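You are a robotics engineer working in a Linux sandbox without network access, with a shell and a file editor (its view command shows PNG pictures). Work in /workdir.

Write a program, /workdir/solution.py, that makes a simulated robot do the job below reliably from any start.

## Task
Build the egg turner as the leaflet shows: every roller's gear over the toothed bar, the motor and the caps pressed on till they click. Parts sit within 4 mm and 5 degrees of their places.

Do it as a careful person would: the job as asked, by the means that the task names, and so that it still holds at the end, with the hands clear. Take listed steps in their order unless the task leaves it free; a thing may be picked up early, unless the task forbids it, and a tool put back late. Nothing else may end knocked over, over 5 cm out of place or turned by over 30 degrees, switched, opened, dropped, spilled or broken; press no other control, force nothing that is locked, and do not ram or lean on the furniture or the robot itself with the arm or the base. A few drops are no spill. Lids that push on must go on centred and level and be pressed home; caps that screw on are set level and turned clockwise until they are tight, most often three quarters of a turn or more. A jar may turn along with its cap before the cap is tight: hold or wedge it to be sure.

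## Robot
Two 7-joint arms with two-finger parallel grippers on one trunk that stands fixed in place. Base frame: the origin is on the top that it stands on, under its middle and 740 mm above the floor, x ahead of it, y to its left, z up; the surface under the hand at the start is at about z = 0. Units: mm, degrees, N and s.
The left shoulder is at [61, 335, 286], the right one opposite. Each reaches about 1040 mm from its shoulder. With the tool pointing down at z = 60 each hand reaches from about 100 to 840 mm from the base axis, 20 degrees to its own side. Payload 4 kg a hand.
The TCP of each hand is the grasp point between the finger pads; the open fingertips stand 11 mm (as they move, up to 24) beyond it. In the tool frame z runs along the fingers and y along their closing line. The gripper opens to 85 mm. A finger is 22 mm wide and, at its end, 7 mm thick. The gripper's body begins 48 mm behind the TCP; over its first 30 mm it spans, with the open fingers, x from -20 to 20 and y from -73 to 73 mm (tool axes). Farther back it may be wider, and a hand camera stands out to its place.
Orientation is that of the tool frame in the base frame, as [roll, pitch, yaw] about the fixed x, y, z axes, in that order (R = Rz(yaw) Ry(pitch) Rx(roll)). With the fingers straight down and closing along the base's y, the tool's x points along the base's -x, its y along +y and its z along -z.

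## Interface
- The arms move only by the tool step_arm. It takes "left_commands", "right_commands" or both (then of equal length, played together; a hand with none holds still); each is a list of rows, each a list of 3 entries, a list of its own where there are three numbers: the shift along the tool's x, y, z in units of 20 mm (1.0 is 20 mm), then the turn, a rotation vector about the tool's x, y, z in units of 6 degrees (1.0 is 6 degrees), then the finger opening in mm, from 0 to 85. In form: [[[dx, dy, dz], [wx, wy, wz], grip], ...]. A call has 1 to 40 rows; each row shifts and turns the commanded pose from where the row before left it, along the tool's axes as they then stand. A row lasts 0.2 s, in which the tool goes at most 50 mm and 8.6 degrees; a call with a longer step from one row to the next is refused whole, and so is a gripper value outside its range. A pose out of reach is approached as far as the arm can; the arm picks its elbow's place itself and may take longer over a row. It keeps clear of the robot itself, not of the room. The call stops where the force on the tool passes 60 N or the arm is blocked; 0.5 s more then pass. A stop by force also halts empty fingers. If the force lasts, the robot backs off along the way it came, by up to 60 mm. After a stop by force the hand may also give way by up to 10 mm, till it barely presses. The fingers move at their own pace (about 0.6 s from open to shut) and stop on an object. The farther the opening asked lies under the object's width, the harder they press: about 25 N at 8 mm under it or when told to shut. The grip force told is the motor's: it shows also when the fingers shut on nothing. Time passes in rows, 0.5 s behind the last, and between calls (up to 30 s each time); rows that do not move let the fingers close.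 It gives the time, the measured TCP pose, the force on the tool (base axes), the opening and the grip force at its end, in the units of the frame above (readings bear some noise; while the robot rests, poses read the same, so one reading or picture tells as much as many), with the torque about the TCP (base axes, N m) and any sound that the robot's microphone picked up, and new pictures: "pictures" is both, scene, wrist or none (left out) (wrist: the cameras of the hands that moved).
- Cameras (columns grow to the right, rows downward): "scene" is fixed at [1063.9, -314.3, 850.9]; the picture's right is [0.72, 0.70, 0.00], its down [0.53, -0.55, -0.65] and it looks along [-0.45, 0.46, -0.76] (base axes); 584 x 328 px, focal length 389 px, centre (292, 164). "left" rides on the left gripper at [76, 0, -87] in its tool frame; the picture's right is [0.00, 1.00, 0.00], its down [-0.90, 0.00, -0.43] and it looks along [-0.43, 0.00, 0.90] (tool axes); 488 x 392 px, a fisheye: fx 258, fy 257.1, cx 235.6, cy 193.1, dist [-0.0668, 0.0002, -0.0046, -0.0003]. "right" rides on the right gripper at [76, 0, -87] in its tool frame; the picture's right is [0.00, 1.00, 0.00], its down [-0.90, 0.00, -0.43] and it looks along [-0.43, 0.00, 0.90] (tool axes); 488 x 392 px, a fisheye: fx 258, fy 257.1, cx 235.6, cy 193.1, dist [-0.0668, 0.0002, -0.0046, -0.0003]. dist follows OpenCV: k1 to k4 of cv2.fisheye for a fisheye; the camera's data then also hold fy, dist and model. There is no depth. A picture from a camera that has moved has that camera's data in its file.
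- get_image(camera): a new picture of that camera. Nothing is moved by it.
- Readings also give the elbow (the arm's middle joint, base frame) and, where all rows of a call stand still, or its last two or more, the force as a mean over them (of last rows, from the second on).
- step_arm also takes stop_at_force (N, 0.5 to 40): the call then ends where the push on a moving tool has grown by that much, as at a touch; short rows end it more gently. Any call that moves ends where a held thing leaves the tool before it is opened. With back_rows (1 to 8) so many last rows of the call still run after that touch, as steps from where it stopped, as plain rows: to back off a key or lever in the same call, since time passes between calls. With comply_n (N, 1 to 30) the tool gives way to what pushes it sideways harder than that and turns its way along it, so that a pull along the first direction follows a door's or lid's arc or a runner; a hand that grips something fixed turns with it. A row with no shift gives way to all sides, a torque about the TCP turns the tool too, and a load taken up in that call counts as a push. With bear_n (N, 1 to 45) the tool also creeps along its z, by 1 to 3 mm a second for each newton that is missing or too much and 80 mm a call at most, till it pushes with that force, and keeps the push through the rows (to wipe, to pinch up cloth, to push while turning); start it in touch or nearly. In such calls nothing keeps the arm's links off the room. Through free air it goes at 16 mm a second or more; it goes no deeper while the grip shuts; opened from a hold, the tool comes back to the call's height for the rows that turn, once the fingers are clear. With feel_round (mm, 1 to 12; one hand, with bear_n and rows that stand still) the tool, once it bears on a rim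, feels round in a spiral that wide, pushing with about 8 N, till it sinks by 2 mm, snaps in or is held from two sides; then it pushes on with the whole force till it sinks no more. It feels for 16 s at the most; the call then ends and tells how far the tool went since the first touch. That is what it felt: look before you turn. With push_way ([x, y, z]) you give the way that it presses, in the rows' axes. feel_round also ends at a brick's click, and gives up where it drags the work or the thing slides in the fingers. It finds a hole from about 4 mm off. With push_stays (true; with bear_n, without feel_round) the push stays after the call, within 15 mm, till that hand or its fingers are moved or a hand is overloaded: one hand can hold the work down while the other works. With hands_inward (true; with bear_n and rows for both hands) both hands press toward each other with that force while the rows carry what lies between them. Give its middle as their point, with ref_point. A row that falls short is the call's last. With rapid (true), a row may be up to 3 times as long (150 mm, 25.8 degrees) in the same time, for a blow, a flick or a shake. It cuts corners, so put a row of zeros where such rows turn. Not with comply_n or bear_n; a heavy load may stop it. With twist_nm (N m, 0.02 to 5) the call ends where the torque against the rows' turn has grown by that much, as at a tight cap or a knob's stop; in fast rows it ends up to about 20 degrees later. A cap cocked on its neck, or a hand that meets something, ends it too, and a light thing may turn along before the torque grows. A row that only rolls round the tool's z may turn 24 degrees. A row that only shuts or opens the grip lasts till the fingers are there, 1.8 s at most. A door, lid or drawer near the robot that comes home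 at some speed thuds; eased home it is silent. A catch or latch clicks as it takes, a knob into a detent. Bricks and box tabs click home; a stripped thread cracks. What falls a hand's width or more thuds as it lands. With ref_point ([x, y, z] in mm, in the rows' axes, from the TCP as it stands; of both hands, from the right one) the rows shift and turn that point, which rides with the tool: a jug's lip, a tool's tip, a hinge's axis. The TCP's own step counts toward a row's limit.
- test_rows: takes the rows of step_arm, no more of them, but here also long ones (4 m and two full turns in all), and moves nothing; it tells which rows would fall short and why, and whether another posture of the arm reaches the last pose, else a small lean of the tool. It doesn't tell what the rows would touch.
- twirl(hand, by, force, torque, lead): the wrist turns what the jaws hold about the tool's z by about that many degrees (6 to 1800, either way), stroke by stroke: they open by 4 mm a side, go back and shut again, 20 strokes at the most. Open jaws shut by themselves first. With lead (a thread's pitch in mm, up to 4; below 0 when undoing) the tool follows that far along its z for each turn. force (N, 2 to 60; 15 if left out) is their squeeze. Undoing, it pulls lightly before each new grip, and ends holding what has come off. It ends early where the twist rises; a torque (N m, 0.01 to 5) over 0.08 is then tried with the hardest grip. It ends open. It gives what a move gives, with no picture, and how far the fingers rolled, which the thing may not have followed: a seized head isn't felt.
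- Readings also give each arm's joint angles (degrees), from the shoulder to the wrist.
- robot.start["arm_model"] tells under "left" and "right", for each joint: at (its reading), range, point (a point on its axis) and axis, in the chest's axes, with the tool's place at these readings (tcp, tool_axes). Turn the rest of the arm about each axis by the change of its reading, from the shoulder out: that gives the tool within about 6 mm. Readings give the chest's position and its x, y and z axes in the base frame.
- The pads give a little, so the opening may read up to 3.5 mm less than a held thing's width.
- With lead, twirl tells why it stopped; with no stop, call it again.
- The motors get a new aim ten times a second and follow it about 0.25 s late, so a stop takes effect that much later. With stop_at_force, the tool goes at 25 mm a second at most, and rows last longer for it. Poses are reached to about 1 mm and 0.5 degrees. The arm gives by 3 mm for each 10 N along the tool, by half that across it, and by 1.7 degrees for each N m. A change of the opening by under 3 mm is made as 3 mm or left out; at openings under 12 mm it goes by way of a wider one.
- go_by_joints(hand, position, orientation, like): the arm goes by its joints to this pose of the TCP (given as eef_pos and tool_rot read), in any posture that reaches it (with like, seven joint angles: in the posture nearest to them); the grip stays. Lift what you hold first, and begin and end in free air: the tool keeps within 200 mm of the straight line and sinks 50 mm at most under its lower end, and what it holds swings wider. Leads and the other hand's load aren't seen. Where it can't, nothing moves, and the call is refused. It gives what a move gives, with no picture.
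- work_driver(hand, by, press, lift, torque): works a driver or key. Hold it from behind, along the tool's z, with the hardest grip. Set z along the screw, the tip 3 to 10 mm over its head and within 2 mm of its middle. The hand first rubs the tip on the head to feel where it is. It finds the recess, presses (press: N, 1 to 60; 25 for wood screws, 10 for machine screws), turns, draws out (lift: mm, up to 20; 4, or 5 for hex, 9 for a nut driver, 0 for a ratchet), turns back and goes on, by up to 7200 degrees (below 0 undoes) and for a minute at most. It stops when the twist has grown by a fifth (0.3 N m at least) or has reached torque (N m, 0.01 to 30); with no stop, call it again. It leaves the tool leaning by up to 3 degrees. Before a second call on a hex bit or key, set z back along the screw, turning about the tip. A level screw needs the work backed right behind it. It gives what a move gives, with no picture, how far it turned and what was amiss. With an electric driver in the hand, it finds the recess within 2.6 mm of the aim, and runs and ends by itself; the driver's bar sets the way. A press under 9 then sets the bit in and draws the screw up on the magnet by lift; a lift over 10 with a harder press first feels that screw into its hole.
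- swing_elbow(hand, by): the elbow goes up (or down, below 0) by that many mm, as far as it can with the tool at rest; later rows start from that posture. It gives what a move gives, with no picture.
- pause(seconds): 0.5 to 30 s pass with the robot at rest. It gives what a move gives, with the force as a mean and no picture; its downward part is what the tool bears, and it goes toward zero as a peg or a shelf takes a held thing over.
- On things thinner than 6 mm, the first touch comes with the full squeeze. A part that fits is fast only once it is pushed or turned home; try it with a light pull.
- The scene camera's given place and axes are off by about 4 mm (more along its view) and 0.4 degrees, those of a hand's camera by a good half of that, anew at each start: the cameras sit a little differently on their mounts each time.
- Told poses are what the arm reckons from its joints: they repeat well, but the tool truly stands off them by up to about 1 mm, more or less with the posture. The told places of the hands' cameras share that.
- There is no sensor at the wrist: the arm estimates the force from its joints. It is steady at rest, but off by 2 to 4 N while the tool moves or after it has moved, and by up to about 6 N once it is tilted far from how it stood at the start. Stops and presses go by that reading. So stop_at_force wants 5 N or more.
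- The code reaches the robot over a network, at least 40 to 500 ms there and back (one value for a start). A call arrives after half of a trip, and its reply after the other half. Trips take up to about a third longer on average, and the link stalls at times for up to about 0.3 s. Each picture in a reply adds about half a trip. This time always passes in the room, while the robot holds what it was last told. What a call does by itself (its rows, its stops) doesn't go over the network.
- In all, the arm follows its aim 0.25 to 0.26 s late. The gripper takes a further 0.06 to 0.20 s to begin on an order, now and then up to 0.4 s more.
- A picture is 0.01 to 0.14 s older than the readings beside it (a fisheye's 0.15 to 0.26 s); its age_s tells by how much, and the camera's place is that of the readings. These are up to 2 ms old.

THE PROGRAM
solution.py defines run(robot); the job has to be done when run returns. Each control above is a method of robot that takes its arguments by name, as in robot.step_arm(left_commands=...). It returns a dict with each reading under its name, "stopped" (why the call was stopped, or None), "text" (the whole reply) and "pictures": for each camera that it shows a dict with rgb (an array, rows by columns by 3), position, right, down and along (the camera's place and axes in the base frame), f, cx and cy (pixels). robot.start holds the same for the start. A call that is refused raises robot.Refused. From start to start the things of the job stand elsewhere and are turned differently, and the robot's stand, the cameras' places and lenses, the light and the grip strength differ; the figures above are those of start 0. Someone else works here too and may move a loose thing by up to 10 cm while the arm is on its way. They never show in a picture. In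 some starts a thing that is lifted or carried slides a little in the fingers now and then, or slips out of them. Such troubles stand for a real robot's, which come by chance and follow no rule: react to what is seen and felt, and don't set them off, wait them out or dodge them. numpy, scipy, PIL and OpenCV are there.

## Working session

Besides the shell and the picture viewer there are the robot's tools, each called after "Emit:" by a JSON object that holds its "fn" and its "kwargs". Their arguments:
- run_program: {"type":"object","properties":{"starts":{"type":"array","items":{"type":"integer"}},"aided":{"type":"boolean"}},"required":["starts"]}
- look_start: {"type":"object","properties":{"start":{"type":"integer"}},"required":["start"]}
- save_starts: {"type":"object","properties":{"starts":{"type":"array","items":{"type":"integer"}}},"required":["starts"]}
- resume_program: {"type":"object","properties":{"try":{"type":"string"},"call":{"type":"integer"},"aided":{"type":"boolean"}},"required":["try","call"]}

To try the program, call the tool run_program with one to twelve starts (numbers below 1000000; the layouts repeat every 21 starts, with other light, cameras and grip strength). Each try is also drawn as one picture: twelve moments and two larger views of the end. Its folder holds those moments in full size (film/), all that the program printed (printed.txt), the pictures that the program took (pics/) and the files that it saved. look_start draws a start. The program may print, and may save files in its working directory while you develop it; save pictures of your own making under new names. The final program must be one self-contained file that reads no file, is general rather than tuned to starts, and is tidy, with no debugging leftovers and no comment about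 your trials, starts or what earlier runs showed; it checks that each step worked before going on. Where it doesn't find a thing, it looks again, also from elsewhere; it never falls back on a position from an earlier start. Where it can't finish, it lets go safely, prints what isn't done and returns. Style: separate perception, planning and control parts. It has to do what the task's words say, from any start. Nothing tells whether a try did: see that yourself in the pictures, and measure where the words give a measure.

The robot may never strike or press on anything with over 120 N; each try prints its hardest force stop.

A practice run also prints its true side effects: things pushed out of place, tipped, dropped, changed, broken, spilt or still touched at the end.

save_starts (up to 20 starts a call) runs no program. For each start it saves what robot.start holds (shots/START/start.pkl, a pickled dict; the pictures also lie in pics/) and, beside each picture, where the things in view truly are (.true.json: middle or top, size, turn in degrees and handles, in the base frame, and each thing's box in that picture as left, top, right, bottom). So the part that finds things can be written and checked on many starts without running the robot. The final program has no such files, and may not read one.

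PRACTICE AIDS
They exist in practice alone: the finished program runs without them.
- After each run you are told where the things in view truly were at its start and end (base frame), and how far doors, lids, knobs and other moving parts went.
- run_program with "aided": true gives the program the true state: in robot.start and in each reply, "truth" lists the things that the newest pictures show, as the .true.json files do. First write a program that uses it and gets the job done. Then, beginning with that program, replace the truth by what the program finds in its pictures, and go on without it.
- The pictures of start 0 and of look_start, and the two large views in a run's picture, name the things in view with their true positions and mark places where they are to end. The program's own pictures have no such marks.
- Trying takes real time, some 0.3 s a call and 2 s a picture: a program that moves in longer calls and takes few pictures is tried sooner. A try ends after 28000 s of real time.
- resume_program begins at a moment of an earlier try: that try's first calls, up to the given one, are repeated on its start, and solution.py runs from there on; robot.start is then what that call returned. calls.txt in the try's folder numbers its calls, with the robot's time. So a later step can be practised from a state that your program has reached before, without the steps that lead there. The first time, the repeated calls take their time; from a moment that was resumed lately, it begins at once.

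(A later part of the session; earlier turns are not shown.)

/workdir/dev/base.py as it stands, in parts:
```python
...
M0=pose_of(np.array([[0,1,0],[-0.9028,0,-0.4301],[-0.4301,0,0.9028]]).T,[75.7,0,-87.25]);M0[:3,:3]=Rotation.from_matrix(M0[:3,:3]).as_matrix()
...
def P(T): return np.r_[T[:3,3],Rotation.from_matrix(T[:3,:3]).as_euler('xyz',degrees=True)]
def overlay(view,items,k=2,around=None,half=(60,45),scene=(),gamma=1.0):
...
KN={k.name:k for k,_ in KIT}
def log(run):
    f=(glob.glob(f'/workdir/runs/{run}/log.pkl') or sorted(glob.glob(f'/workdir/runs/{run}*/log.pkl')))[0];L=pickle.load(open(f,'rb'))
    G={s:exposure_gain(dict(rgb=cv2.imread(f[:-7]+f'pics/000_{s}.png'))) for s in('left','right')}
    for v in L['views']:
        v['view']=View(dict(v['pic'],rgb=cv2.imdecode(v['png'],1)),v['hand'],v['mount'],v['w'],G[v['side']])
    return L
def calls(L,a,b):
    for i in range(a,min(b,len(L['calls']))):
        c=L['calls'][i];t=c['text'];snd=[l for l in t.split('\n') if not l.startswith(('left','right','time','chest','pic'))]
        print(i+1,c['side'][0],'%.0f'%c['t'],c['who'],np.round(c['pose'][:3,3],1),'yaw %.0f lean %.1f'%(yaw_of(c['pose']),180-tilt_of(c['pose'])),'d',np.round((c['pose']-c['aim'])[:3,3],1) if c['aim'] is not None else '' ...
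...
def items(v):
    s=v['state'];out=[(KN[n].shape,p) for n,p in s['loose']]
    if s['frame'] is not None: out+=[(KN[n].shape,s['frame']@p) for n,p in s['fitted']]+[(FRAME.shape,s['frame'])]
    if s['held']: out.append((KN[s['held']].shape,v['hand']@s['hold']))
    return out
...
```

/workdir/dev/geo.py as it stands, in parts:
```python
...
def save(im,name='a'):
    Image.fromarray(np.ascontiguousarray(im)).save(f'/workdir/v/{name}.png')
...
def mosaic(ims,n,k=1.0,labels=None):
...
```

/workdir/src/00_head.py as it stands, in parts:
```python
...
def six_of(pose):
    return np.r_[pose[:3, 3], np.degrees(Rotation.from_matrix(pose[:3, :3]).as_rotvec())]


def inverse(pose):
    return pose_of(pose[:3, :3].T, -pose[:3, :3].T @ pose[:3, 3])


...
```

Emit:
{"fn": "run_program", "kwargs": {"starts": [320,323,326,329,332,335], "aided": true}}

```text
start 320: the program ran to its end; ended at 869 s after 315 calls; force stops 0; side effects: none; picture: runs/023_start320/film.png
truly, at the start (base frame, mm): toothed bar middle [580.0, 330.0, 41.0], turned -180.0 degrees; egg roller middle [711.0, -185.0, 26.0], turned -180.0 degrees; egg roller middle [659.0, -185.0, 26.0], turned -180.0 degrees; egg roller middle [607.0, -185.0, 26.0], turned -180.0 degrees; egg roller middle [555.0, -185.0, 26.0], turned -180.0 degrees; egg roller middle [503.0, -185.0, 26.0], turned -180.0 degrees; egg roller middle [451.0, -185.0, 26.0], turned -180.0 degrees; keeper strip middle [580.0, 380.0, 23.0], turned -180.0 degrees; lane divider middle [580.0, 482.0, 24.0], turned -180.0 degrees; keeper strip middle [580.0, 432.0, 23.0], turned -180.0 degrees; lane divider middle [580.0, 528.0, 24.0], turned -180.0 degrees; drive arm middle [690.0, 250.0, 22.0], turned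 90.0 degrees; push cap middle [750.0, -309.0, 8.0], turned 149.0 degrees; push cap middle [719.0, 18.0, 17.0], turned -53.0 degrees; push cap middle [659.0, -58.0, 17.0], turned 169.0 degrees; push cap middle [723.0, -26.0, 17.0], turned -96.0 degrees
truly, at the end (base frame, mm): toothed bar middle [462.0, 126.0, 35.0], turned 90.0 degrees; egg roller middle [531.0, 11.0, 33.0], turned 90.0 degrees; egg roller middle [531.0, 47.0, 33.0], turned 90.0 degrees; egg roller middle [532.0, 83.0, 33.0], turned 90.0 degrees; egg roller middle [530.0, 119.0, 33.0], turned 90.0 degrees; egg roller middle [531.0, 191.0, 33.0], turned 90.0 degrees; egg roller middle [531.0, 155.0, 33.0], turned 90.0 degrees; keeper strip middle [448.0, 101.0, 47.0], turned 90.0 degrees; lane divider middle [580.0, 482.0, 24.0], turned -180.0 degrees; keeper strip middle [612.0, 101.0, 47.0], turned 90.0 degrees; lane divider middle [580.0, 528.0, 24.0], turned -180.0 degrees; drive arm middle [690.0, 250.0, 22.0], turned 90.0 degrees; push cap middle [551.0, -171.0, 17.0], turned 123.0 degrees; push cap middle [613.0, 218.0, 59.0], turned -23.0 degrees; push cap middle [449.0, 218.0, 59.0], turned -161.0 degrees; push cap middle [723.0, -26.0, 17.0], turned -96.0 degrees
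5
Trouble: the frame isn't in sight.
[c298 v138 t827] recover 
  held 0.81/0.91/26  [-0.9 -0.1  0.3  0.   0.1  0. ]
  frame in doubt 0.26/0.34/70
Trouble: the frame isn't in sight.
[c303 v140 t839] recover 
  held 0.88/1.00/26  [-0.7 -0.   0.4  0.   0.  -0. ]
  frame in doubt 0.27/0.33/71
Trouble: the frame isn't in sight.
[c308 v142 t852] recover 
Not done, as a step has failed too often. Still to be fitted: 2 x cap, 1 x motor, 1 x drive arm, 2 x lane divider
[c310 v142 t856] set_down 
cpu 89

start 323: the program ran to its end; ended at 1061 s after 409 calls; force stops 0; side effects: none; picture: runs/023_start323/film.png
truly, at the start (base frame, mm): toothed bar middle [581.0, 380.0, 41.0], turned 180.0 degrees; egg roller middle [710.0, -135.0, 26.0], turned 180.0 degrees; egg roller middle [658.0, -135.0, 26.0], turned 180.0 degrees; egg roller middle [606.0, -135.0, 26.0], turned 180.0 degrees; egg roller middle [554.0, -135.0, 26.0], turned 180.0 degrees; egg roller middle [502.0, -135.0, 26.0], turned 180.0 degrees; egg roller middle [450.0, -135.0, 26.0], turned 180.0 degrees; keeper strip middle [580.0, 430.0, 23.0], turned 180.0 degrees; lane divider middle [580.0, 532.0, 24.0], turned 180.0 degrees; keeper strip middle [580.0, 482.0, 23.0], turned 180.0 degrees; lane divider middle [580.0, 578.0, 24.0], turned 180.0 degrees; drive arm middle [690.0, 300.0, 22.0], turned 90.0 degrees; push cap middle [717.0, 123.0, 17.0], turned 42.0 degrees; push cap middle [722.0, 349.0, 17.0], turned -42.0 degrees; push cap middle [748.0, 257.0, 8.0], turned -79.0 degrees; push cap middle [698.0, 174.0, 17.0], turned -9.0 degrees
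truly, at the end (base frame, mm): toothed bar middle [462.0, 176.0, 35.0], turned 90.0 degrees; egg roller middle [532.0, 60.0, 33.0], turned 90.0 degrees; egg roller middle [532.0, 97.0, 33.0], turned 90.0 degrees; egg roller middle [533.0, 133.0, 33.0], turned 90.0 degrees; egg roller middle [531.0, 240.0, 33.0], turned 90.0 degrees; egg roller middle [532.0, 204.0, 33.0], turned 90.0 degrees; egg roller middle [532.0, 169.0, 33.0], turned 90.0 degrees; keeper strip middle [449.0, 150.0, 47.0], turned 90.0 degrees; lane divider middle [581.0, 410.0, 34.0], turned 180.0 degrees; keeper strip middle [613.0, 151.0, 47.0], turned 90.0 degrees; lane divider middle [580.0, 578.0, 24.0], turned 180.0 degrees; drive arm middle [497.0, 305.0, 48.0], turned 91.0 degrees; push cap middle [449.0, 33.0, 59.0], turned 57.0 degrees; push cap middle [449.0, 267.0, 59.0], turned -42.0 degrees; push cap middle [613.0, 33.0, 59.0], turned 14.0 degrees; push cap middle [613.0, 267.0, 59.0], turned 10.0 degrees
  frame in doubt 0.00/0.00/70
Trouble: the frame isn't in sight.
[c394 v170 t1023] recover 
  held 1.00/1.00/110  [-0.1  0.  -0.1 -0.   0.1  0. ]
  frame in doubt 0.00/0.00/69
Trouble: the frame isn't in sight.
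[c398 v172 t1034] recover 
  held 1.00/1.00/110  [-0.1  0.  -0.1 -0.   0.1  0. ]
  frame in doubt 0.00/0.00/69
Trouble: the frame isn't in sight.
[c402 v174 t1046] recover 
Not done, as a step has failed too often. Still to be fitted: 2 x lane divider
[c404 v174 t1050] set_down 
cpu 113

start 326: the program ran to its end; ended at 1003 s after 417 calls; force stops 0; side effects: none; picture: runs/023_start326/film.png
truly, at the start (base frame, mm): toothed bar middle [581.0, 380.0, 41.0], turned 180.0 degrees; egg roller middle [710.0, -135.0, 26.0], turned 180.0 degrees; egg roller middle [658.0, -135.0, 26.0], turned 180.0 degrees; egg roller middle [606.0, -135.0, 26.0], turned 180.0 degrees; egg roller middle [554.0, -135.0, 26.0], turned 180.0 degrees; egg roller middle [502.0, -135.0, 26.0], turned 180.0 degrees; egg roller middle [450.0, -135.0, 26.0], turned 180.0 degrees; keeper strip middle [580.0, 430.0, 23.0], turned 180.0 degrees; lane divider middle [580.0, 532.0, 24.0], turned 180.0 degrees; keeper strip middle [580.0, 482.0, 23.0], turned 180.0 degrees; lane divider middle [580.0, 578.0, 24.0], turned 180.0 degrees; drive arm middle [690.0, 300.0, 22.0], turned 90.0 degrees; push cap middle [658.0, -21.0, 17.0], turned -127.0 degrees; push cap middle [717.0, 158.0, 17.0], turned -126.0 degrees; push cap middle [712.0, 74.0, 17.0], turned 166.0 degrees; push cap middle [713.0, 334.0, 17.0], turned -65.0 degrees
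truly, at the end (base frame, mm): toothed bar middle [462.0, 176.0, 35.0], turned 90.0 degrees; egg roller middle [532.0, 60.0, 33.0], turned 90.0 degrees; egg roller middle [531.0, 96.0, 33.0], turned 90.0 degrees; egg roller middle [531.0, 133.0, 33.0], turned 90.0 degrees; egg roller middle [531.0, 240.0, 33.0], turned 90.0 degrees; egg roller middle [530.0, 204.0, 33.0], turned 90.0 degrees; egg roller middle [532.0, 168.0, 33.0], turned 90.0 degrees; keeper strip middle [449.0, 150.0, 47.0], turned 90.0 degrees; lane divider middle [583.0, 531.0, 24.0], turned -180.0 degrees; keeper strip middle [612.0, 151.0, 47.0], turned 90.0 degrees; lane divider middle [580.0, 578.0, 24.0], turned 180.0 degrees; drive arm middle [496.0, 305.0, 48.0], turned 90.0 degrees; push cap middle [449.0, 33.0, 59.0], turned -81.0 degrees; push cap middle [448.0, 267.0, 59.0], turned -112.0 degrees; push cap middle [613.0, 33.0, 59.0], turned -179.0 degrees; push cap middle [612.0, 267.0, 59.0], turned -7.0 degrees
.5] [0.9 0.3 1.3] True
Trouble: the lane divider didn't go down into its place.
[c394 v159 t952] recover 
[c396 v159 t954] set_down 
[c403 v161 t969] pick left lane divider cost 0.0 [581. 532.  24.]
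  MESS frame [-38. -30.] 10 lane divider
  held 0.89/1.00/115  [-0.   0.1 -0.  -0.   0.1  0.1]
  frame in doubt 0.00/0.00/69
Trouble: the frame isn't in sight.
[c410 v164 t986] recover 
Not done, as a step has failed too often. Still to be fitted: 2 x lane divider
[c412 v164 t990] set_down 
cpu 107

start 329: the program ran to its end; ended at 938 s after 368 calls; force stops 0; side effects: none; picture: runs/023_start329/film.png
truly, at the start (base frame, mm): toothed bar middle [581.0, 380.0, 41.0], turned 180.0 degrees; egg roller middle [710.0, -135.0, 26.0], turned 180.0 degrees; egg roller middle [658.0, -135.0, 26.0], turned 180.0 degrees; egg roller middle [606.0, -135.0, 26.0], turned 180.0 degrees; egg roller middle [554.0, -135.0, 26.0], turned 180.0 degrees; egg roller middle [502.0, -135.0, 26.0], turned 180.0 degrees; egg roller middle [450.0, -135.0, 26.0], turned 180.0 degrees; keeper strip middle [580.0, 430.0, 23.0], turned 180.0 degrees; lane divider middle [580.0, 532.0, 24.0], turned 180.0 degrees; keeper strip middle [580.0, 482.0, 23.0], turned 180.0 degrees; lane divider middle [580.0, 578.0, 24.0], turned 180.0 degrees; drive arm middle [690.0, 300.0, 22.0], turned 90.0 degrees; push cap middle [588.0, -4.0, 17.0], turned -178.0 degrees; push cap middle [630.0, -7.0, 17.0], turned -39.0 degrees; push cap middle [761.0, 223.0, 8.0], turned 87.0 degrees; push cap middle [751.0, 375.0, 8.0], turned -50.0 degrees
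truly, at the end (base frame, mm): toothed bar middle [463.0, 176.0, 35.0], turned 90.0 degrees; egg roller middle [531.0, 61.0, 33.0], turned 90.0 degrees; egg roller middle [531.0, 97.0, 33.0], turned 90.0 degrees; egg roller middle [532.0, 132.0, 33.0], turned 90.0 degrees; egg roller middle [532.0, 240.0, 33.0], turned 90.0 degrees; egg roller middle [531.0, 205.0, 33.0], turned 90.0 degrees; egg roller middle [532.0, 169.0, 33.0], turned 90.0 degrees; keeper strip middle [449.0, 150.0, 47.0], turned 90.0 degrees; lane divider middle [511.0, 150.0, 61.0], turned 90.0 degrees; keeper strip middle [613.0, 150.0, 47.0], turned 90.0 degrees; lane divider middle [560.0, 150.0, 61.0], turned 90.0 degrees; drive arm middle [497.0, 305.0, 48.0], turned 90.0 degrees; push cap middle [613.0, 267.0, 59.0], turned -87.0 degrees; push cap middle [449.0, 267.0, 59.0], turned -10.0 degrees; push cap middle [449.0, 33.0, 59.0], turned -168.0 degrees; push cap middle [613.0, 33.0, 59.0], turned -18.0 degrees
 t903] pick left lane divider cost 0.0 [580. 578.  24.]
  held 0.94/1.00/105  [-0.1  0.  -0.1 -0.   0.1  0. ]
  down lane divider [-0.3 -0.1  0.1] [1.6 1.4 2.6] False
  gap 0.5 0.99/1.00/105
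  check lane divider 0.98/0.96/348 [-0.4 -0.5  0.1] [-1.1 -0.5  1.3]
  review drive arm 0.88/1.00/179 [ 0.6 -0.6  0.2] [ 0.6 -0.5  0.8]
  review lane divider 0.96/0.81/507 [ 0.4 -1.1 -0.8] [-0.7 -1.1  0.2]
  review lane divider 0.99/1.00/391 [ 0.1 -0.6 -0.9] [-0.3 -0.6 -0.4]
The egg turner is built.
cpu 87

start 332: the program ran to its end; ended at 821 s after 324 calls; force stops 0; side effects: none; picture: runs/023_start332/film.png
truly, at the start (base frame, mm): toothed bar middle [581.0, 380.0, 41.0], turned 180.0 degrees; egg roller middle [710.0, -135.0, 26.0], turned 180.0 degrees; egg roller middle [658.0, -135.0, 26.0], turned 180.0 degrees; egg roller middle [606.0, -135.0, 26.0], turned 180.0 degrees; egg roller middle [554.0, -135.0, 26.0], turned 180.0 degrees; egg roller middle [502.0, -135.0, 26.0], turned 180.0 degrees; egg roller middle [450.0, -135.0, 26.0], turned 180.0 degrees; keeper strip middle [580.0, 430.0, 23.0], turned 180.0 degrees; lane divider middle [580.0, 532.0, 24.0], turned 180.0 degrees; keeper strip middle [580.0, 482.0, 23.0], turned 180.0 degrees; lane divider middle [580.0, 578.0, 24.0], turned 180.0 degrees; drive arm middle [690.0, 300.0, 22.0], turned 90.0 degrees; push cap middle [612.0, -5.0, 17.0], turned -102.0 degrees; push cap middle [726.0, 158.0, 17.0], turned 25.0 degrees; push cap middle [727.0, 106.0, 17.0], turned -174.0 degrees; push cap middle [732.0, -15.0, 17.0], turned -78.0 degrees
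truly, at the end (base frame, mm): toothed bar middle [463.0, 176.0, 35.0], turned 90.0 degrees; egg roller middle [530.0, 60.0, 33.0], turned 90.0 degrees; egg roller middle [533.0, 97.0, 33.0], turned 90.0 degrees; egg roller middle [532.0, 132.0, 33.0], turned 90.0 degrees; egg roller middle [532.0, 240.0, 33.0], turned 90.0 degrees; egg roller middle [532.0, 169.0, 33.0], turned 90.0 degrees; egg roller middle [532.0, 204.0, 33.0], turned 90.0 degrees; keeper strip middle [449.0, 150.0, 47.0], turned 90.0 degrees; lane divider middle [511.0, 150.0, 61.0], turned 90.0 degrees; keeper strip middle [613.0, 150.0, 47.0], turned 90.0 degrees; lane divider middle [561.0, 149.0, 61.0], turned 90.0 degrees; drive arm middle [497.0, 304.0, 48.0], turned 90.0 degrees; push cap middle [449.0, 267.0, 59.0], turned -40.0 degrees; push cap middle [613.0, 267.0, 59.0], turned 40.0 degrees; push cap middle [449.0, 33.0, 59.0], turned -159.0 degrees; push cap middle [613.0, 33.0, 59.0], turned -49.0 degrees
4] pick left lane divider cost 0.0 [580. 578.  23.]
  held 0.99/1.00/116  [-0.   0.  -0.1 -0.   0.1  0. ]
  down lane divider [ 0.1 -0.4 -0.3] [-0.7  0.7 -0.7] False
  gap -0.0 1.00/1.00/116
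  check lane divider 0.98/0.82/352 [ 0.6 -0.5 -0.3] [-0.1 -0.5  0.6]
  review drive arm 0.86/0.95/180 [-0.  -1.3  0.5] [-0.  -1.2  1.3]
  review lane divider 0.98/0.82/523 [-0.4 -0.4 -0.7] [-0.5 -0.4  0.1]
  review lane divider 0.99/1.00/387 [ 0.8 -0.7 -1.1] [ 0.4 -0.7 -0.5]
The egg turner is built.
cpu 83

start 335: the program ran to its end; ended at 833 s after 350 calls; force stops 0; side effects: none; picture: runs/023_start335/film.png
truly, at the start (base frame, mm): toothed bar middle [581.0, 380.0, 41.0], turned 180.0 degrees; egg roller middle [710.0, -135.0, 26.0], turned 180.0 degrees; egg roller middle [658.0, -135.0, 26.0], turned 180.0 degrees; egg roller middle [606.0, -135.0, 26.0], turned 180.0 degrees; egg roller middle [554.0, -135.0, 26.0], turned 180.0 degrees; egg roller middle [502.0, -135.0, 26.0], turned 180.0 degrees; egg roller middle [450.0, -135.0, 26.0], turned 180.0 degrees; keeper strip middle [580.0, 430.0, 23.0], turned 180.0 degrees; lane divider middle [580.0, 532.0, 24.0], turned 180.0 degrees; keeper strip middle [580.0, 482.0, 23.0], turned 180.0 degrees; lane divider middle [580.0, 578.0, 24.0], turned 180.0 degrees; drive arm middle [690.0, 300.0, 22.0], turned 90.0 degrees; push cap middle [734.0, 105.0, 17.0], turned -3.0 degrees; push cap middle [725.0, -24.0, 17.0], turned -23.0 degrees; push cap middle [683.0, 43.0, 17.0], turned 104.0 degrees; push cap middle [715.0, 169.0, 17.0], turned -55.0 degrees
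truly, at the end (base frame, mm): toothed bar middle [463.0, 176.0, 35.0], turned 90.0 degrees; egg roller middle [532.0, 60.0, 33.0], turned 90.0 degrees; egg roller middle [532.0, 96.0, 33.0], turned 90.0 degrees; egg roller middle [532.0, 132.0, 33.0], turned 90.0 degrees; egg roller middle [531.0, 240.0, 33.0], turned 90.0 degrees; egg roller middle [532.0, 204.0, 33.0], turned 90.0 degrees; egg roller middle [529.0, 168.0, 33.0], turned 90.0 degrees; keeper strip middle [449.0, 150.0, 47.0], turned 90.0 degrees; lane divider middle [511.0, 149.0, 61.0], turned 90.0 degrees; keeper strip middle [613.0, 150.0, 47.0], turned 90.0 degrees; lane divider middle [561.0, 150.0, 61.0], turned 90.0 degrees; drive arm middle [498.0, 305.0, 48.0], turned 90.0 degrees; push cap middle [449.0, 33.0, 59.0], turned 13.0 degrees; push cap middle [613.0, 33.0, 59.0], turned -9.0 degrees; push cap middle [613.0, 267.0, 59.0], turned 134.0 degrees; push cap middle [449.0, 267.0, 59.0], turned -35.0 degrees
4 v152 t800] pick left lane divider cost 0.0 [581. 578.  24.]
  held 0.95/1.00/105  [-0.3  0.  -0.1 -0.   0.1  0. ]
  down lane divider [ 0.1 -0.2  0.5] [-0.4 -0.1  4.3] False
  gap 2.0 0.98/1.00/105
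  check lane divider 0.98/0.85/347 [-0.3  0.1  0.1] [0.3 0.1 0.6]
  review drive arm 0.90/1.00/164 [1.  0.5 0. ] [1.  0.9 1.5]
  review lane divider 0.96/1.00/377 [-0.1 -0.6  0.4] [-0.  -0.6 -0.4]
  review lane divider 1.00/1.00/523 [-0.3 -1.2  0.2] [ 0.6 -1.2  0.3]
The egg turner is built.
cpu 87
```

```bash
cd /workdir; for s in 320 323 326 329 332 335; do echo "== $s"; grep -E "MESS|Trouble|GAVE|hand_over|set_down|survey|Traceback|Error|^  bar " runs/023_start$s/printed.txt | sed -E 's/^  MESS /M-/; s/Trouble: //; s/\[c[0-9]+ v([0-9]+) t[0-9]+\] /v\1 /; s/M-([a-eg-z][a-z]*) [a-z]* ?\[.*/M-\1/' | uniq -c | sed 's/^ *1 //; s/^ *//'| cut -c1-90| tr '\n' '|' | sed 's/ strip//g; s/toothed //g; s/lane //g'; echo; done; sed -n '/  bar /,$p' runs/023_start326/printed.txt | grep -E "down|MESS|pick|held|check" | cut -c1-100 | head -50
```

```text
== 320
2 M-roller|M-frame [-65. -47.] -2 roller|the frame isn't where it was.|M-roller|M-keeper|2 M-cap|M-frame [35. 33.] -2 cap|3 the frame isn't in sight.|v115 set_down |3 the frame isn't in sight.|v124 set_down |3 the frame isn't in sight.|v133 set_down |3 the frame isn't in sight.|v142 set_down |
== 323
2 M-roller|M-keeper|2 M-cap|the fingers met something over the cap.|v108 set_down |M-cap|v113 set_down |M-motor|M-bar slid -6 None [2.5 2.3 1.4]|bar 0.64/0.82/128 -8.3|bar 0.77/0.86/133 -0.6|M-drive|M-frame [37. 59.] 9 divider|2 the frame isn't in sight.|M-frame [ 75. -11.] 7 divider|the frame isn't in sight.|v145 set_down |M-lane|3 the frame isn't in sight.|v156 set_down |3 the frame isn't in sight.|v165 set_down |3 the frame isn't in sight.|v174 set_down |
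== 326
the bar didn't go down into its place.|M-toothed|2 M-roller|M-keeper|2 the keeper didn't go down into its place.|M-cap|M-bar slid 5 None [1.5 1.2 0.8]|bar 0.78/0.92/138 3.7|bar 0.81/0.91/131 0.1|the drive arm didn't go down into its place.|M-frame [-32. -90.] 1 drive arm|the frame isn't where it was.|3 the divider didn't go down into its place.|v145 set_down |M-lane|3 the divider didn't go down into its place.|v153 set_down |3 the divider didn't go down into its place.|v159 set_down |M-frame [-38. -30.] 10 divider|the frame isn't in sight.|v164 set_down |
== 329
M-frame [-0. 46.] 4 bar|the frame isn't where it was.|4 M-roller|M-keeper|M-cap|v104 set_down |M-cap|v109 set_down |M-cap|v118 set_down |v121 set_down |M-bar slid -6 None [-0.2  1.1 -0.3]|bar 0.75/0.97/136 -6.0|bar 0.77/0.97/132 -0.3|M-lane|
== 332
2 M-roller|M-frame [ 27. -55.] 4 roller|the frame isn't where it was.|M-cap|M-frame [-20.  20.] 7 cap|the frame isn't where it was.|2 M-cap|M-bar slid -6 None [-2.7  2.2 -0.7]|bar 0.79/0.89/129 -6.0|bar 0.77/0.86/133 -0.5|M-drive|2 M-lane|
== 335
M-frame [ 50. -60.] -5 bar|the frame isn't where it was.|2 M-roller|the left arm didn't arrive: stopped in row 1 (left hand): the held thing left the tool; th|M-frame [-89.  27.] 0 roller|the frame isn't where it was.|M-roller|2 M-keeper|the cap has been moved.|M-cap|M-motor|M-bar slid -6 None [-1.7  2.2 -1.3]|bar 0.77/0.85/128 -4.8|bar 0.78/0.85/131 -0.4|M-drive|the drive arm didn't go down into its place.|2 M-lane|
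[c296 v129 t757] pick left drive arm cost 0.0 [689. 300.  23.]
  held 0.99/1.00/108  [ 0.4  0.1 -0.9  0.  -0.5  0. ]
  down drive arm [0.2 0.3 4. ] [1.4 0.5 0.9] True
Trouble: the drive arm didn't go down into its place.
  MESS frame [-32. -90.] 1 drive arm
  held 0.83/0.82/108  [ 0.5 -0.1 -0.7 -0.  -0.4 -0. ]
  held 0.95/0.97/108  [ 0.4  0.  -0.8 -0.  -0.3  0. ]
  down drive arm [0.4 0.3 2.8] [-0.6 -0.1  5.4] False
  check drive arm 0.67/0.85/237 [-0.8  0.8  1. ] [-0.7  0.6  2.3]
[c320 v139 t806] pick left lane divider cost 0.0 [580. 532.  24.]
  held 0.85/1.00/117  [ 0.2  0.1 -0.  -0.   0.   0.1]
  down lane divider [ 0.4 -0.5  3.3] [-0.3  0.8 -0.4] True
Trouble: the lane divider didn't go down into its place.
  held 0.82/1.00/115  [-0.5  0.  -0.1 -0.   0.1  0.1]
  down lane divider [ 1.1 -1.4  7.9] [ 1.3  1.6 -0.6] True
Trouble: the lane divider didn't go down into its place.
  held 0.77/1.00/115  [-0.5  0.  -0.1 -0.   0.1  0. ]
  down lane divider [ 0.5 -0.9  3.3] [-1.2 -0.8  6.5] False
Trouble: the lane divider didn't go down into its place.
[c342 v145 t846] set_down 
  MESS lane divider [13. 67.] 3
[c350 v149 t866] pick left lane divider cost 0.0 [580. 532.  25.]
  held 0.83/1.00/116  [-0.   0.  -0.1 -0.   0.1  0.1]
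  down lane divider [ 0.9 -1.   8.1] [ 0.4 -0.8  1.1] True
Trouble: the lane divider didn't go down into its place.
  held 0.78/1.00/116  [-0.  0. -0. -0.  0.  0.]
  down lane divider [1.1 0.3 6. ] [ 0.4  0.1 -0.2] True
Trouble: the lane divider didn't go down into its place.
  held 0.83/1.00/117  [ 0.2  0.  -0.  -0.   0.   0.1]
  down lane divider [0.5 0.  4.1] [0.5 1.  0.2] True
Trouble: the lane divider didn't go down into its place.
[c370 v153 t903] set_down 
[c376 v155 t917] pick left lane divider cost 0.0 [580. 532.  25.]
  held 0.79/1.00/117  [ 0.3  0.  -0.  -0.   0.   0. ]
  down lane divider [ 0.6 -0.7  9.2] [-0.8  0.   0.8] True
Trouble: the lane divider didn't go down into its place.
  held 0.79/1.00/116  [ 0.3  0.  -0.  -0.  -0.   0. ]
  down lane divider [0.7 0.2 7.9] [0.  0.5 1.9] True
Trouble: the lane divider didn't go down into its place.
  held 0.78/1.00/116  [ 0.5  0.   0.  -0.  -0.   0.1]
  down lane divider [ 0.8 -0.4  6.5] [0.9 0.3 1.3] True
Trouble: the lane divider didn't go down into its place.
[c396 v159 t954] set_down 
[c403 v161 t969] pick left lane divider cost 0.0 [581. 532.  24.]
  MESS frame [-38. -30.] 10 lane divider
  held 0.89/1.00/115  [-0.   0.1 -0.  -0.   0.1  0.1]
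[c412 v164 t990] set_down 
```

```bash
cd /workdir/dev; cat > t.py <<'E'
from base import *
L=log('023_start326')
for i,v in enumerate(L['views']):
    s=v['state']
    if v['who'][0] in('line_up',) and i>127:
        K=KN[s['held']];p=v['hand']@s['hold'];t=[t for t in v['truth'] if t['name']==K.name and t['centre'][2]>70]
        print(i,K.name[:5],v['side'],P(p).round(1),[(x['centre'],x['yaw'],x['tilt']) for x in t],'F',P(s['frame'])[[0,1,2,5]].round(1),'w',v['w'])
calls(L,323,336)
for r in ('023_start326','023_start329','023_start332','023_start335'):
    L2=log(r);M={v['side']:v['mount'] for v in L2['views']};v=L2['views'][-1]
    print(r,[six_of(inverse(M0)@m).round(2) for m in M.values()],{k:np.round(x,3) for k,x in v['pic'].items() if k in('f','fy','cx','cy','dist')})
vs=[L['views'][i] for i in (142,143,139)]
save(mosaic([overlay(v['view'],items(v) if k else [],k=1,gamma=.8,scene=items(v)) for k in (0,1) for v in vs],3))
E
python t.py | cut -c1-230
```

```text
130 drive left [494.6 305.6  81.9  -0.1   0.    0.4] [([496.0, 305.0, 81.0], 90.0, 0)] F [529.8 150.4  10.1  90.4] w 18.0
131 drive left [458.  214.4  82.6  -0.1   0.1   1.6] [([458.0, 214.0, 81.0], 91.0, 3)] F [497.7  60.7  10.2  91.9] w 18.0
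133 drive left [494.7 305.7  82.4   0.1  -0.3   0.2] [([495.0, 305.0, 80.0], 90.0, 3)] F [528.6 150.3   9.3  90.4] w 18.0
140 lane  left [510.3 150.   92.4   0.    0.  -89.5] [([511.0, 149.0, 87.0], 90.0, 4)] F [530.2 150.1   9.8  90.5] w 3.7
142 lane  left [509.1 151.3  92.7  -0.1   0.  -89.5] [([510.0, 151.0, 89.0], 90.0, 1)] F [529.6 150.8   9.8  90.5] w 3.7
143 lane  left [508.  151.6  92.3   0.2   0.3 -89.2] [([508.0, 150.0, 89.0], 91.0, 1)] F [529.3 150.9   9.8  90.5] w 3.7
150 lane  left [510.4 150.5  92.7   0.    0.  -89.2] [([511.0, 149.0, 91.0], 91.0, 0)] F [529.5 150.9   9.8  90.5] w 3.7
151 lane  left [508.6 151.2  92.3  -0.    0.1 -89.1] [([509.0, 150.0, 91.0], 91.0, 0)] F [529.4 150.9   9.8  90.6] w 3.7
152 lane  left [509.7 150.1  91.8   0.2  -0.3 -89.7] [([510.0, 149.0, 90.0], 90.0, 1)] F [529.4 150.7   9.9  90.5] w 3.7
156 lane  left [510.4 149.7  92.8   0.1  -0.  -89.4] [([511.0, 148.0, 90.0], 90.0, 0)] F [529.4 150.7   9.8  90.6] w 3.7
157 lane  left [509.7 151.1  92.   -0.3   0.  -89.4] [([510.0, 150.0, 89.0], 90.0, 0)] F [529.6 150.8   9.8  90.5] w 3.7
158 lane  left [508.1 150.4  92.3  -0.2   0.6 -89.6] [([509.0, 149.0, 89.0], 90.0, 0)] F [529.3 150.7   9.8  90.6] w 3.7
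162 lane  left [472.3 117.1  92.4   0.2  -0.3 -79.3] [([473.0, 116.0, 92.0], 101.0, 1)] F [491.4 121.3   9.8 100.4] w 3.7
324 l 812 grip<pick [609.6 531.8  50.7] yaw 0 lean 0.1 d [0.  0.1 0.1] w 3.7 F [0.5 1.  1. ] 
325 l 814 go<pick [609.6 531.6  71.2] yaw 0 lean 0.1 d [ 0.  -0.2  0.5] w 3.7 F [-0.1  1.  -0.5] 
326 l 818 go<travel [510.6 119.9 118.6] yaw -90 lean 0.0 d [0.2 0.  0.1] w 3.7 F [-0.1 -0.1  0.5] 
327 l 820 go<lower [509.3 121.  108.6] yaw -90 lean 0.0 d [-0.5  0.3 -0.8] w 3.7 F [0.8 2.5 1.1] 
328 l 823 feel<lower [510.2 120.2  89.7] yaw -90 lean 1.0 d [ 0.4 -0.5  3.8] w 3.7 F [-0.3  0.8 -0.4] stopped in row 11 (left hand): the force on the tool changed by as much as was asked; the commanded pose now lies on the row's l
329 l 824 go<look [510.2 120.2  89.7] yaw -90 lean 1.0 d [0. 0. 0.] w 3.7 F [-0.1  1.1 -0.2] 
330 l 826 recover<g [510.4 121.3 105. ] yaw -90 lean 1.0 d [0.2 1.1 0.3] w 3.7 F [ 2.3  1.7 -0.5] 
331 l 826 recover<g [510.5 121.2 140.2] yaw -90 lean 1.0 d [ 0.1 -0.1  0.2] w 3.7 F [ 1.2  1.  -1.1] 
332 l 828 go<travel [509.3 121.4 118.9] yaw -90 lean 0.1 d [-0.5  0.7  0.4] w 3.7 F [ 2.3  0.3 -0.1] 
333 l 830 go<lower [509.8 118.  109.4] yaw -90 lean 0.1 d [ 0.2 -0.4 -0.2] w 3.7 F [ 2.2  2.6 -1.1] 
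334 l 833 feel<lower [510.7 117.   94.5] yaw -90 lean 0.5 d [ 1.1 -1.4  8.4] w 3.7 F [ 1.3  1.6 -0.6] stopped in row 10 (left hand): the force on the tool changed by as much as was asked; the commanded pose now lies on the row's l
335 l 834 recover<g [509.8 117.7 109.6] yaw -89 lean 0.4 d [-0.9  0.7  0.1] w 3.7 F [ 1.4  2.  -0.4] 
336 l 835 recover<g [509.3 118.7 139.6] yaw -89 lean 0.6 d [-0.5  1.  -0.4] w 3.7 F [-0.5  0.9  0.2] 
023_start326 [array([ 1.84, -1.95,  0.77, -0.11, -0.12,  0.05]), array([ 0.49, -0.47,  4.17, -0.18,  0.28, -0.13])] {'f': np.float64(258.0), 'cx': np.float64(235.6), 'cy': np.float64(193.1), 'fy': np.float64(257.1), 'dist': array(
023_start329 [array([-0.39,  1.12,  0.3 , -0.18,  0.09,  0.18]), array([ 0.56,  0.94, -0.06, -0.06,  0.08, -0.28])] {'f': np.float64(258.0), 'cx': np.float64(235.6), 'cy': np.float64(193.1), 'fy': np.float64(257.1), 'dist': array(
023_start332 [array([ 1.27,  1.41, -2.95, -0.01,  0.06,  0.17]), array([-0.54, -0.61,  4.28, -0.15, -0.01,  0.05])] {'f': np.float64(258.0), 'cx': np.float64(235.6), 'cy': np.float64(193.1), 'fy': np.float64(257.1), 'dist': array(
023_start335 [array([-1.31, -1.39, -4.57,  0.01,  0.01,  0.08]), array([-0.88,  1.47,  0.78,  0.11,  0.29, -0.17])] {'f': np.float64(258.0), 'cx': np.float64(235.6), 'cy': np.float64(193.1), 'fy': np.float64(257.1), 'dist': array(
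```

View /workdir/v/a.png

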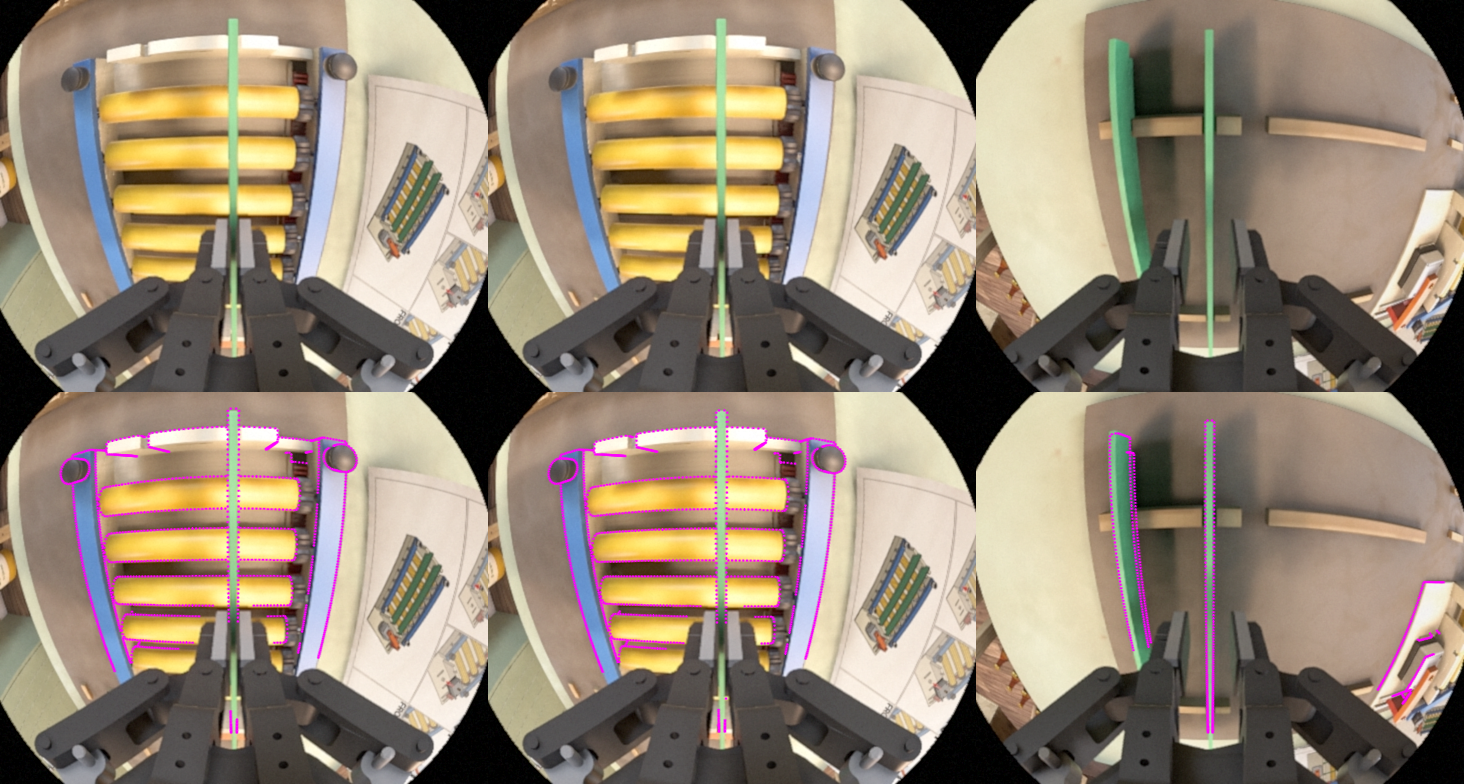

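```bash
cd /workdir; cp -r src src_bak3 2>/dev/null; wc -l src/*.py dev/*.py; cat mk.sh; ls runs | tail -5
```

```text
    87 src/00_head.py
   226 src/10_shapes.py
   231 src/20_see.py
   158 src/25_find.py
   323 src/28_world.py
   416 src/30_plan.py
   142 src/40_control.py
   461 src/50_job.py
    49 dev/arm1.py
    67 dev/base.py
    48 dev/c2.py
    43 dev/drop_hook.py
    29 dev/e.py
    11 dev/e1.py
    20 dev/e2.py
    36 dev/e3.py
    16 dev/e4.py
    10 dev/ed.py
   116 dev/fitlib.py
    67 dev/geo.py
    20 dev/held_t.py
    46 dev/hook.py
    38 dev/lib0.py
    22 dev/m2.py
    12 dev/m3.py
    32 dev/m_frame.py
    39 dev/m_parts.py
    33 dev/mess_hook.py
    22 dev/plan_t.py
    13 dev/t.py
    14 dev/t2.py
     5 dev/t3.py
  2852 total
#!/bin/bash
cd /workdir
if [ "$1" = final ]; then cat src/*.py | grep -v "^ *note(" > solution.py; else cat src/*.py dev/hook.py $2 > solution.py; fi
python -m pyflakes solution.py 2>/dev/null | head; python -c "import ast;ast.parse(open('/workdir/solution.py').read())"
023_start323
023_start326
023_start329
023_start332
023_start335
```

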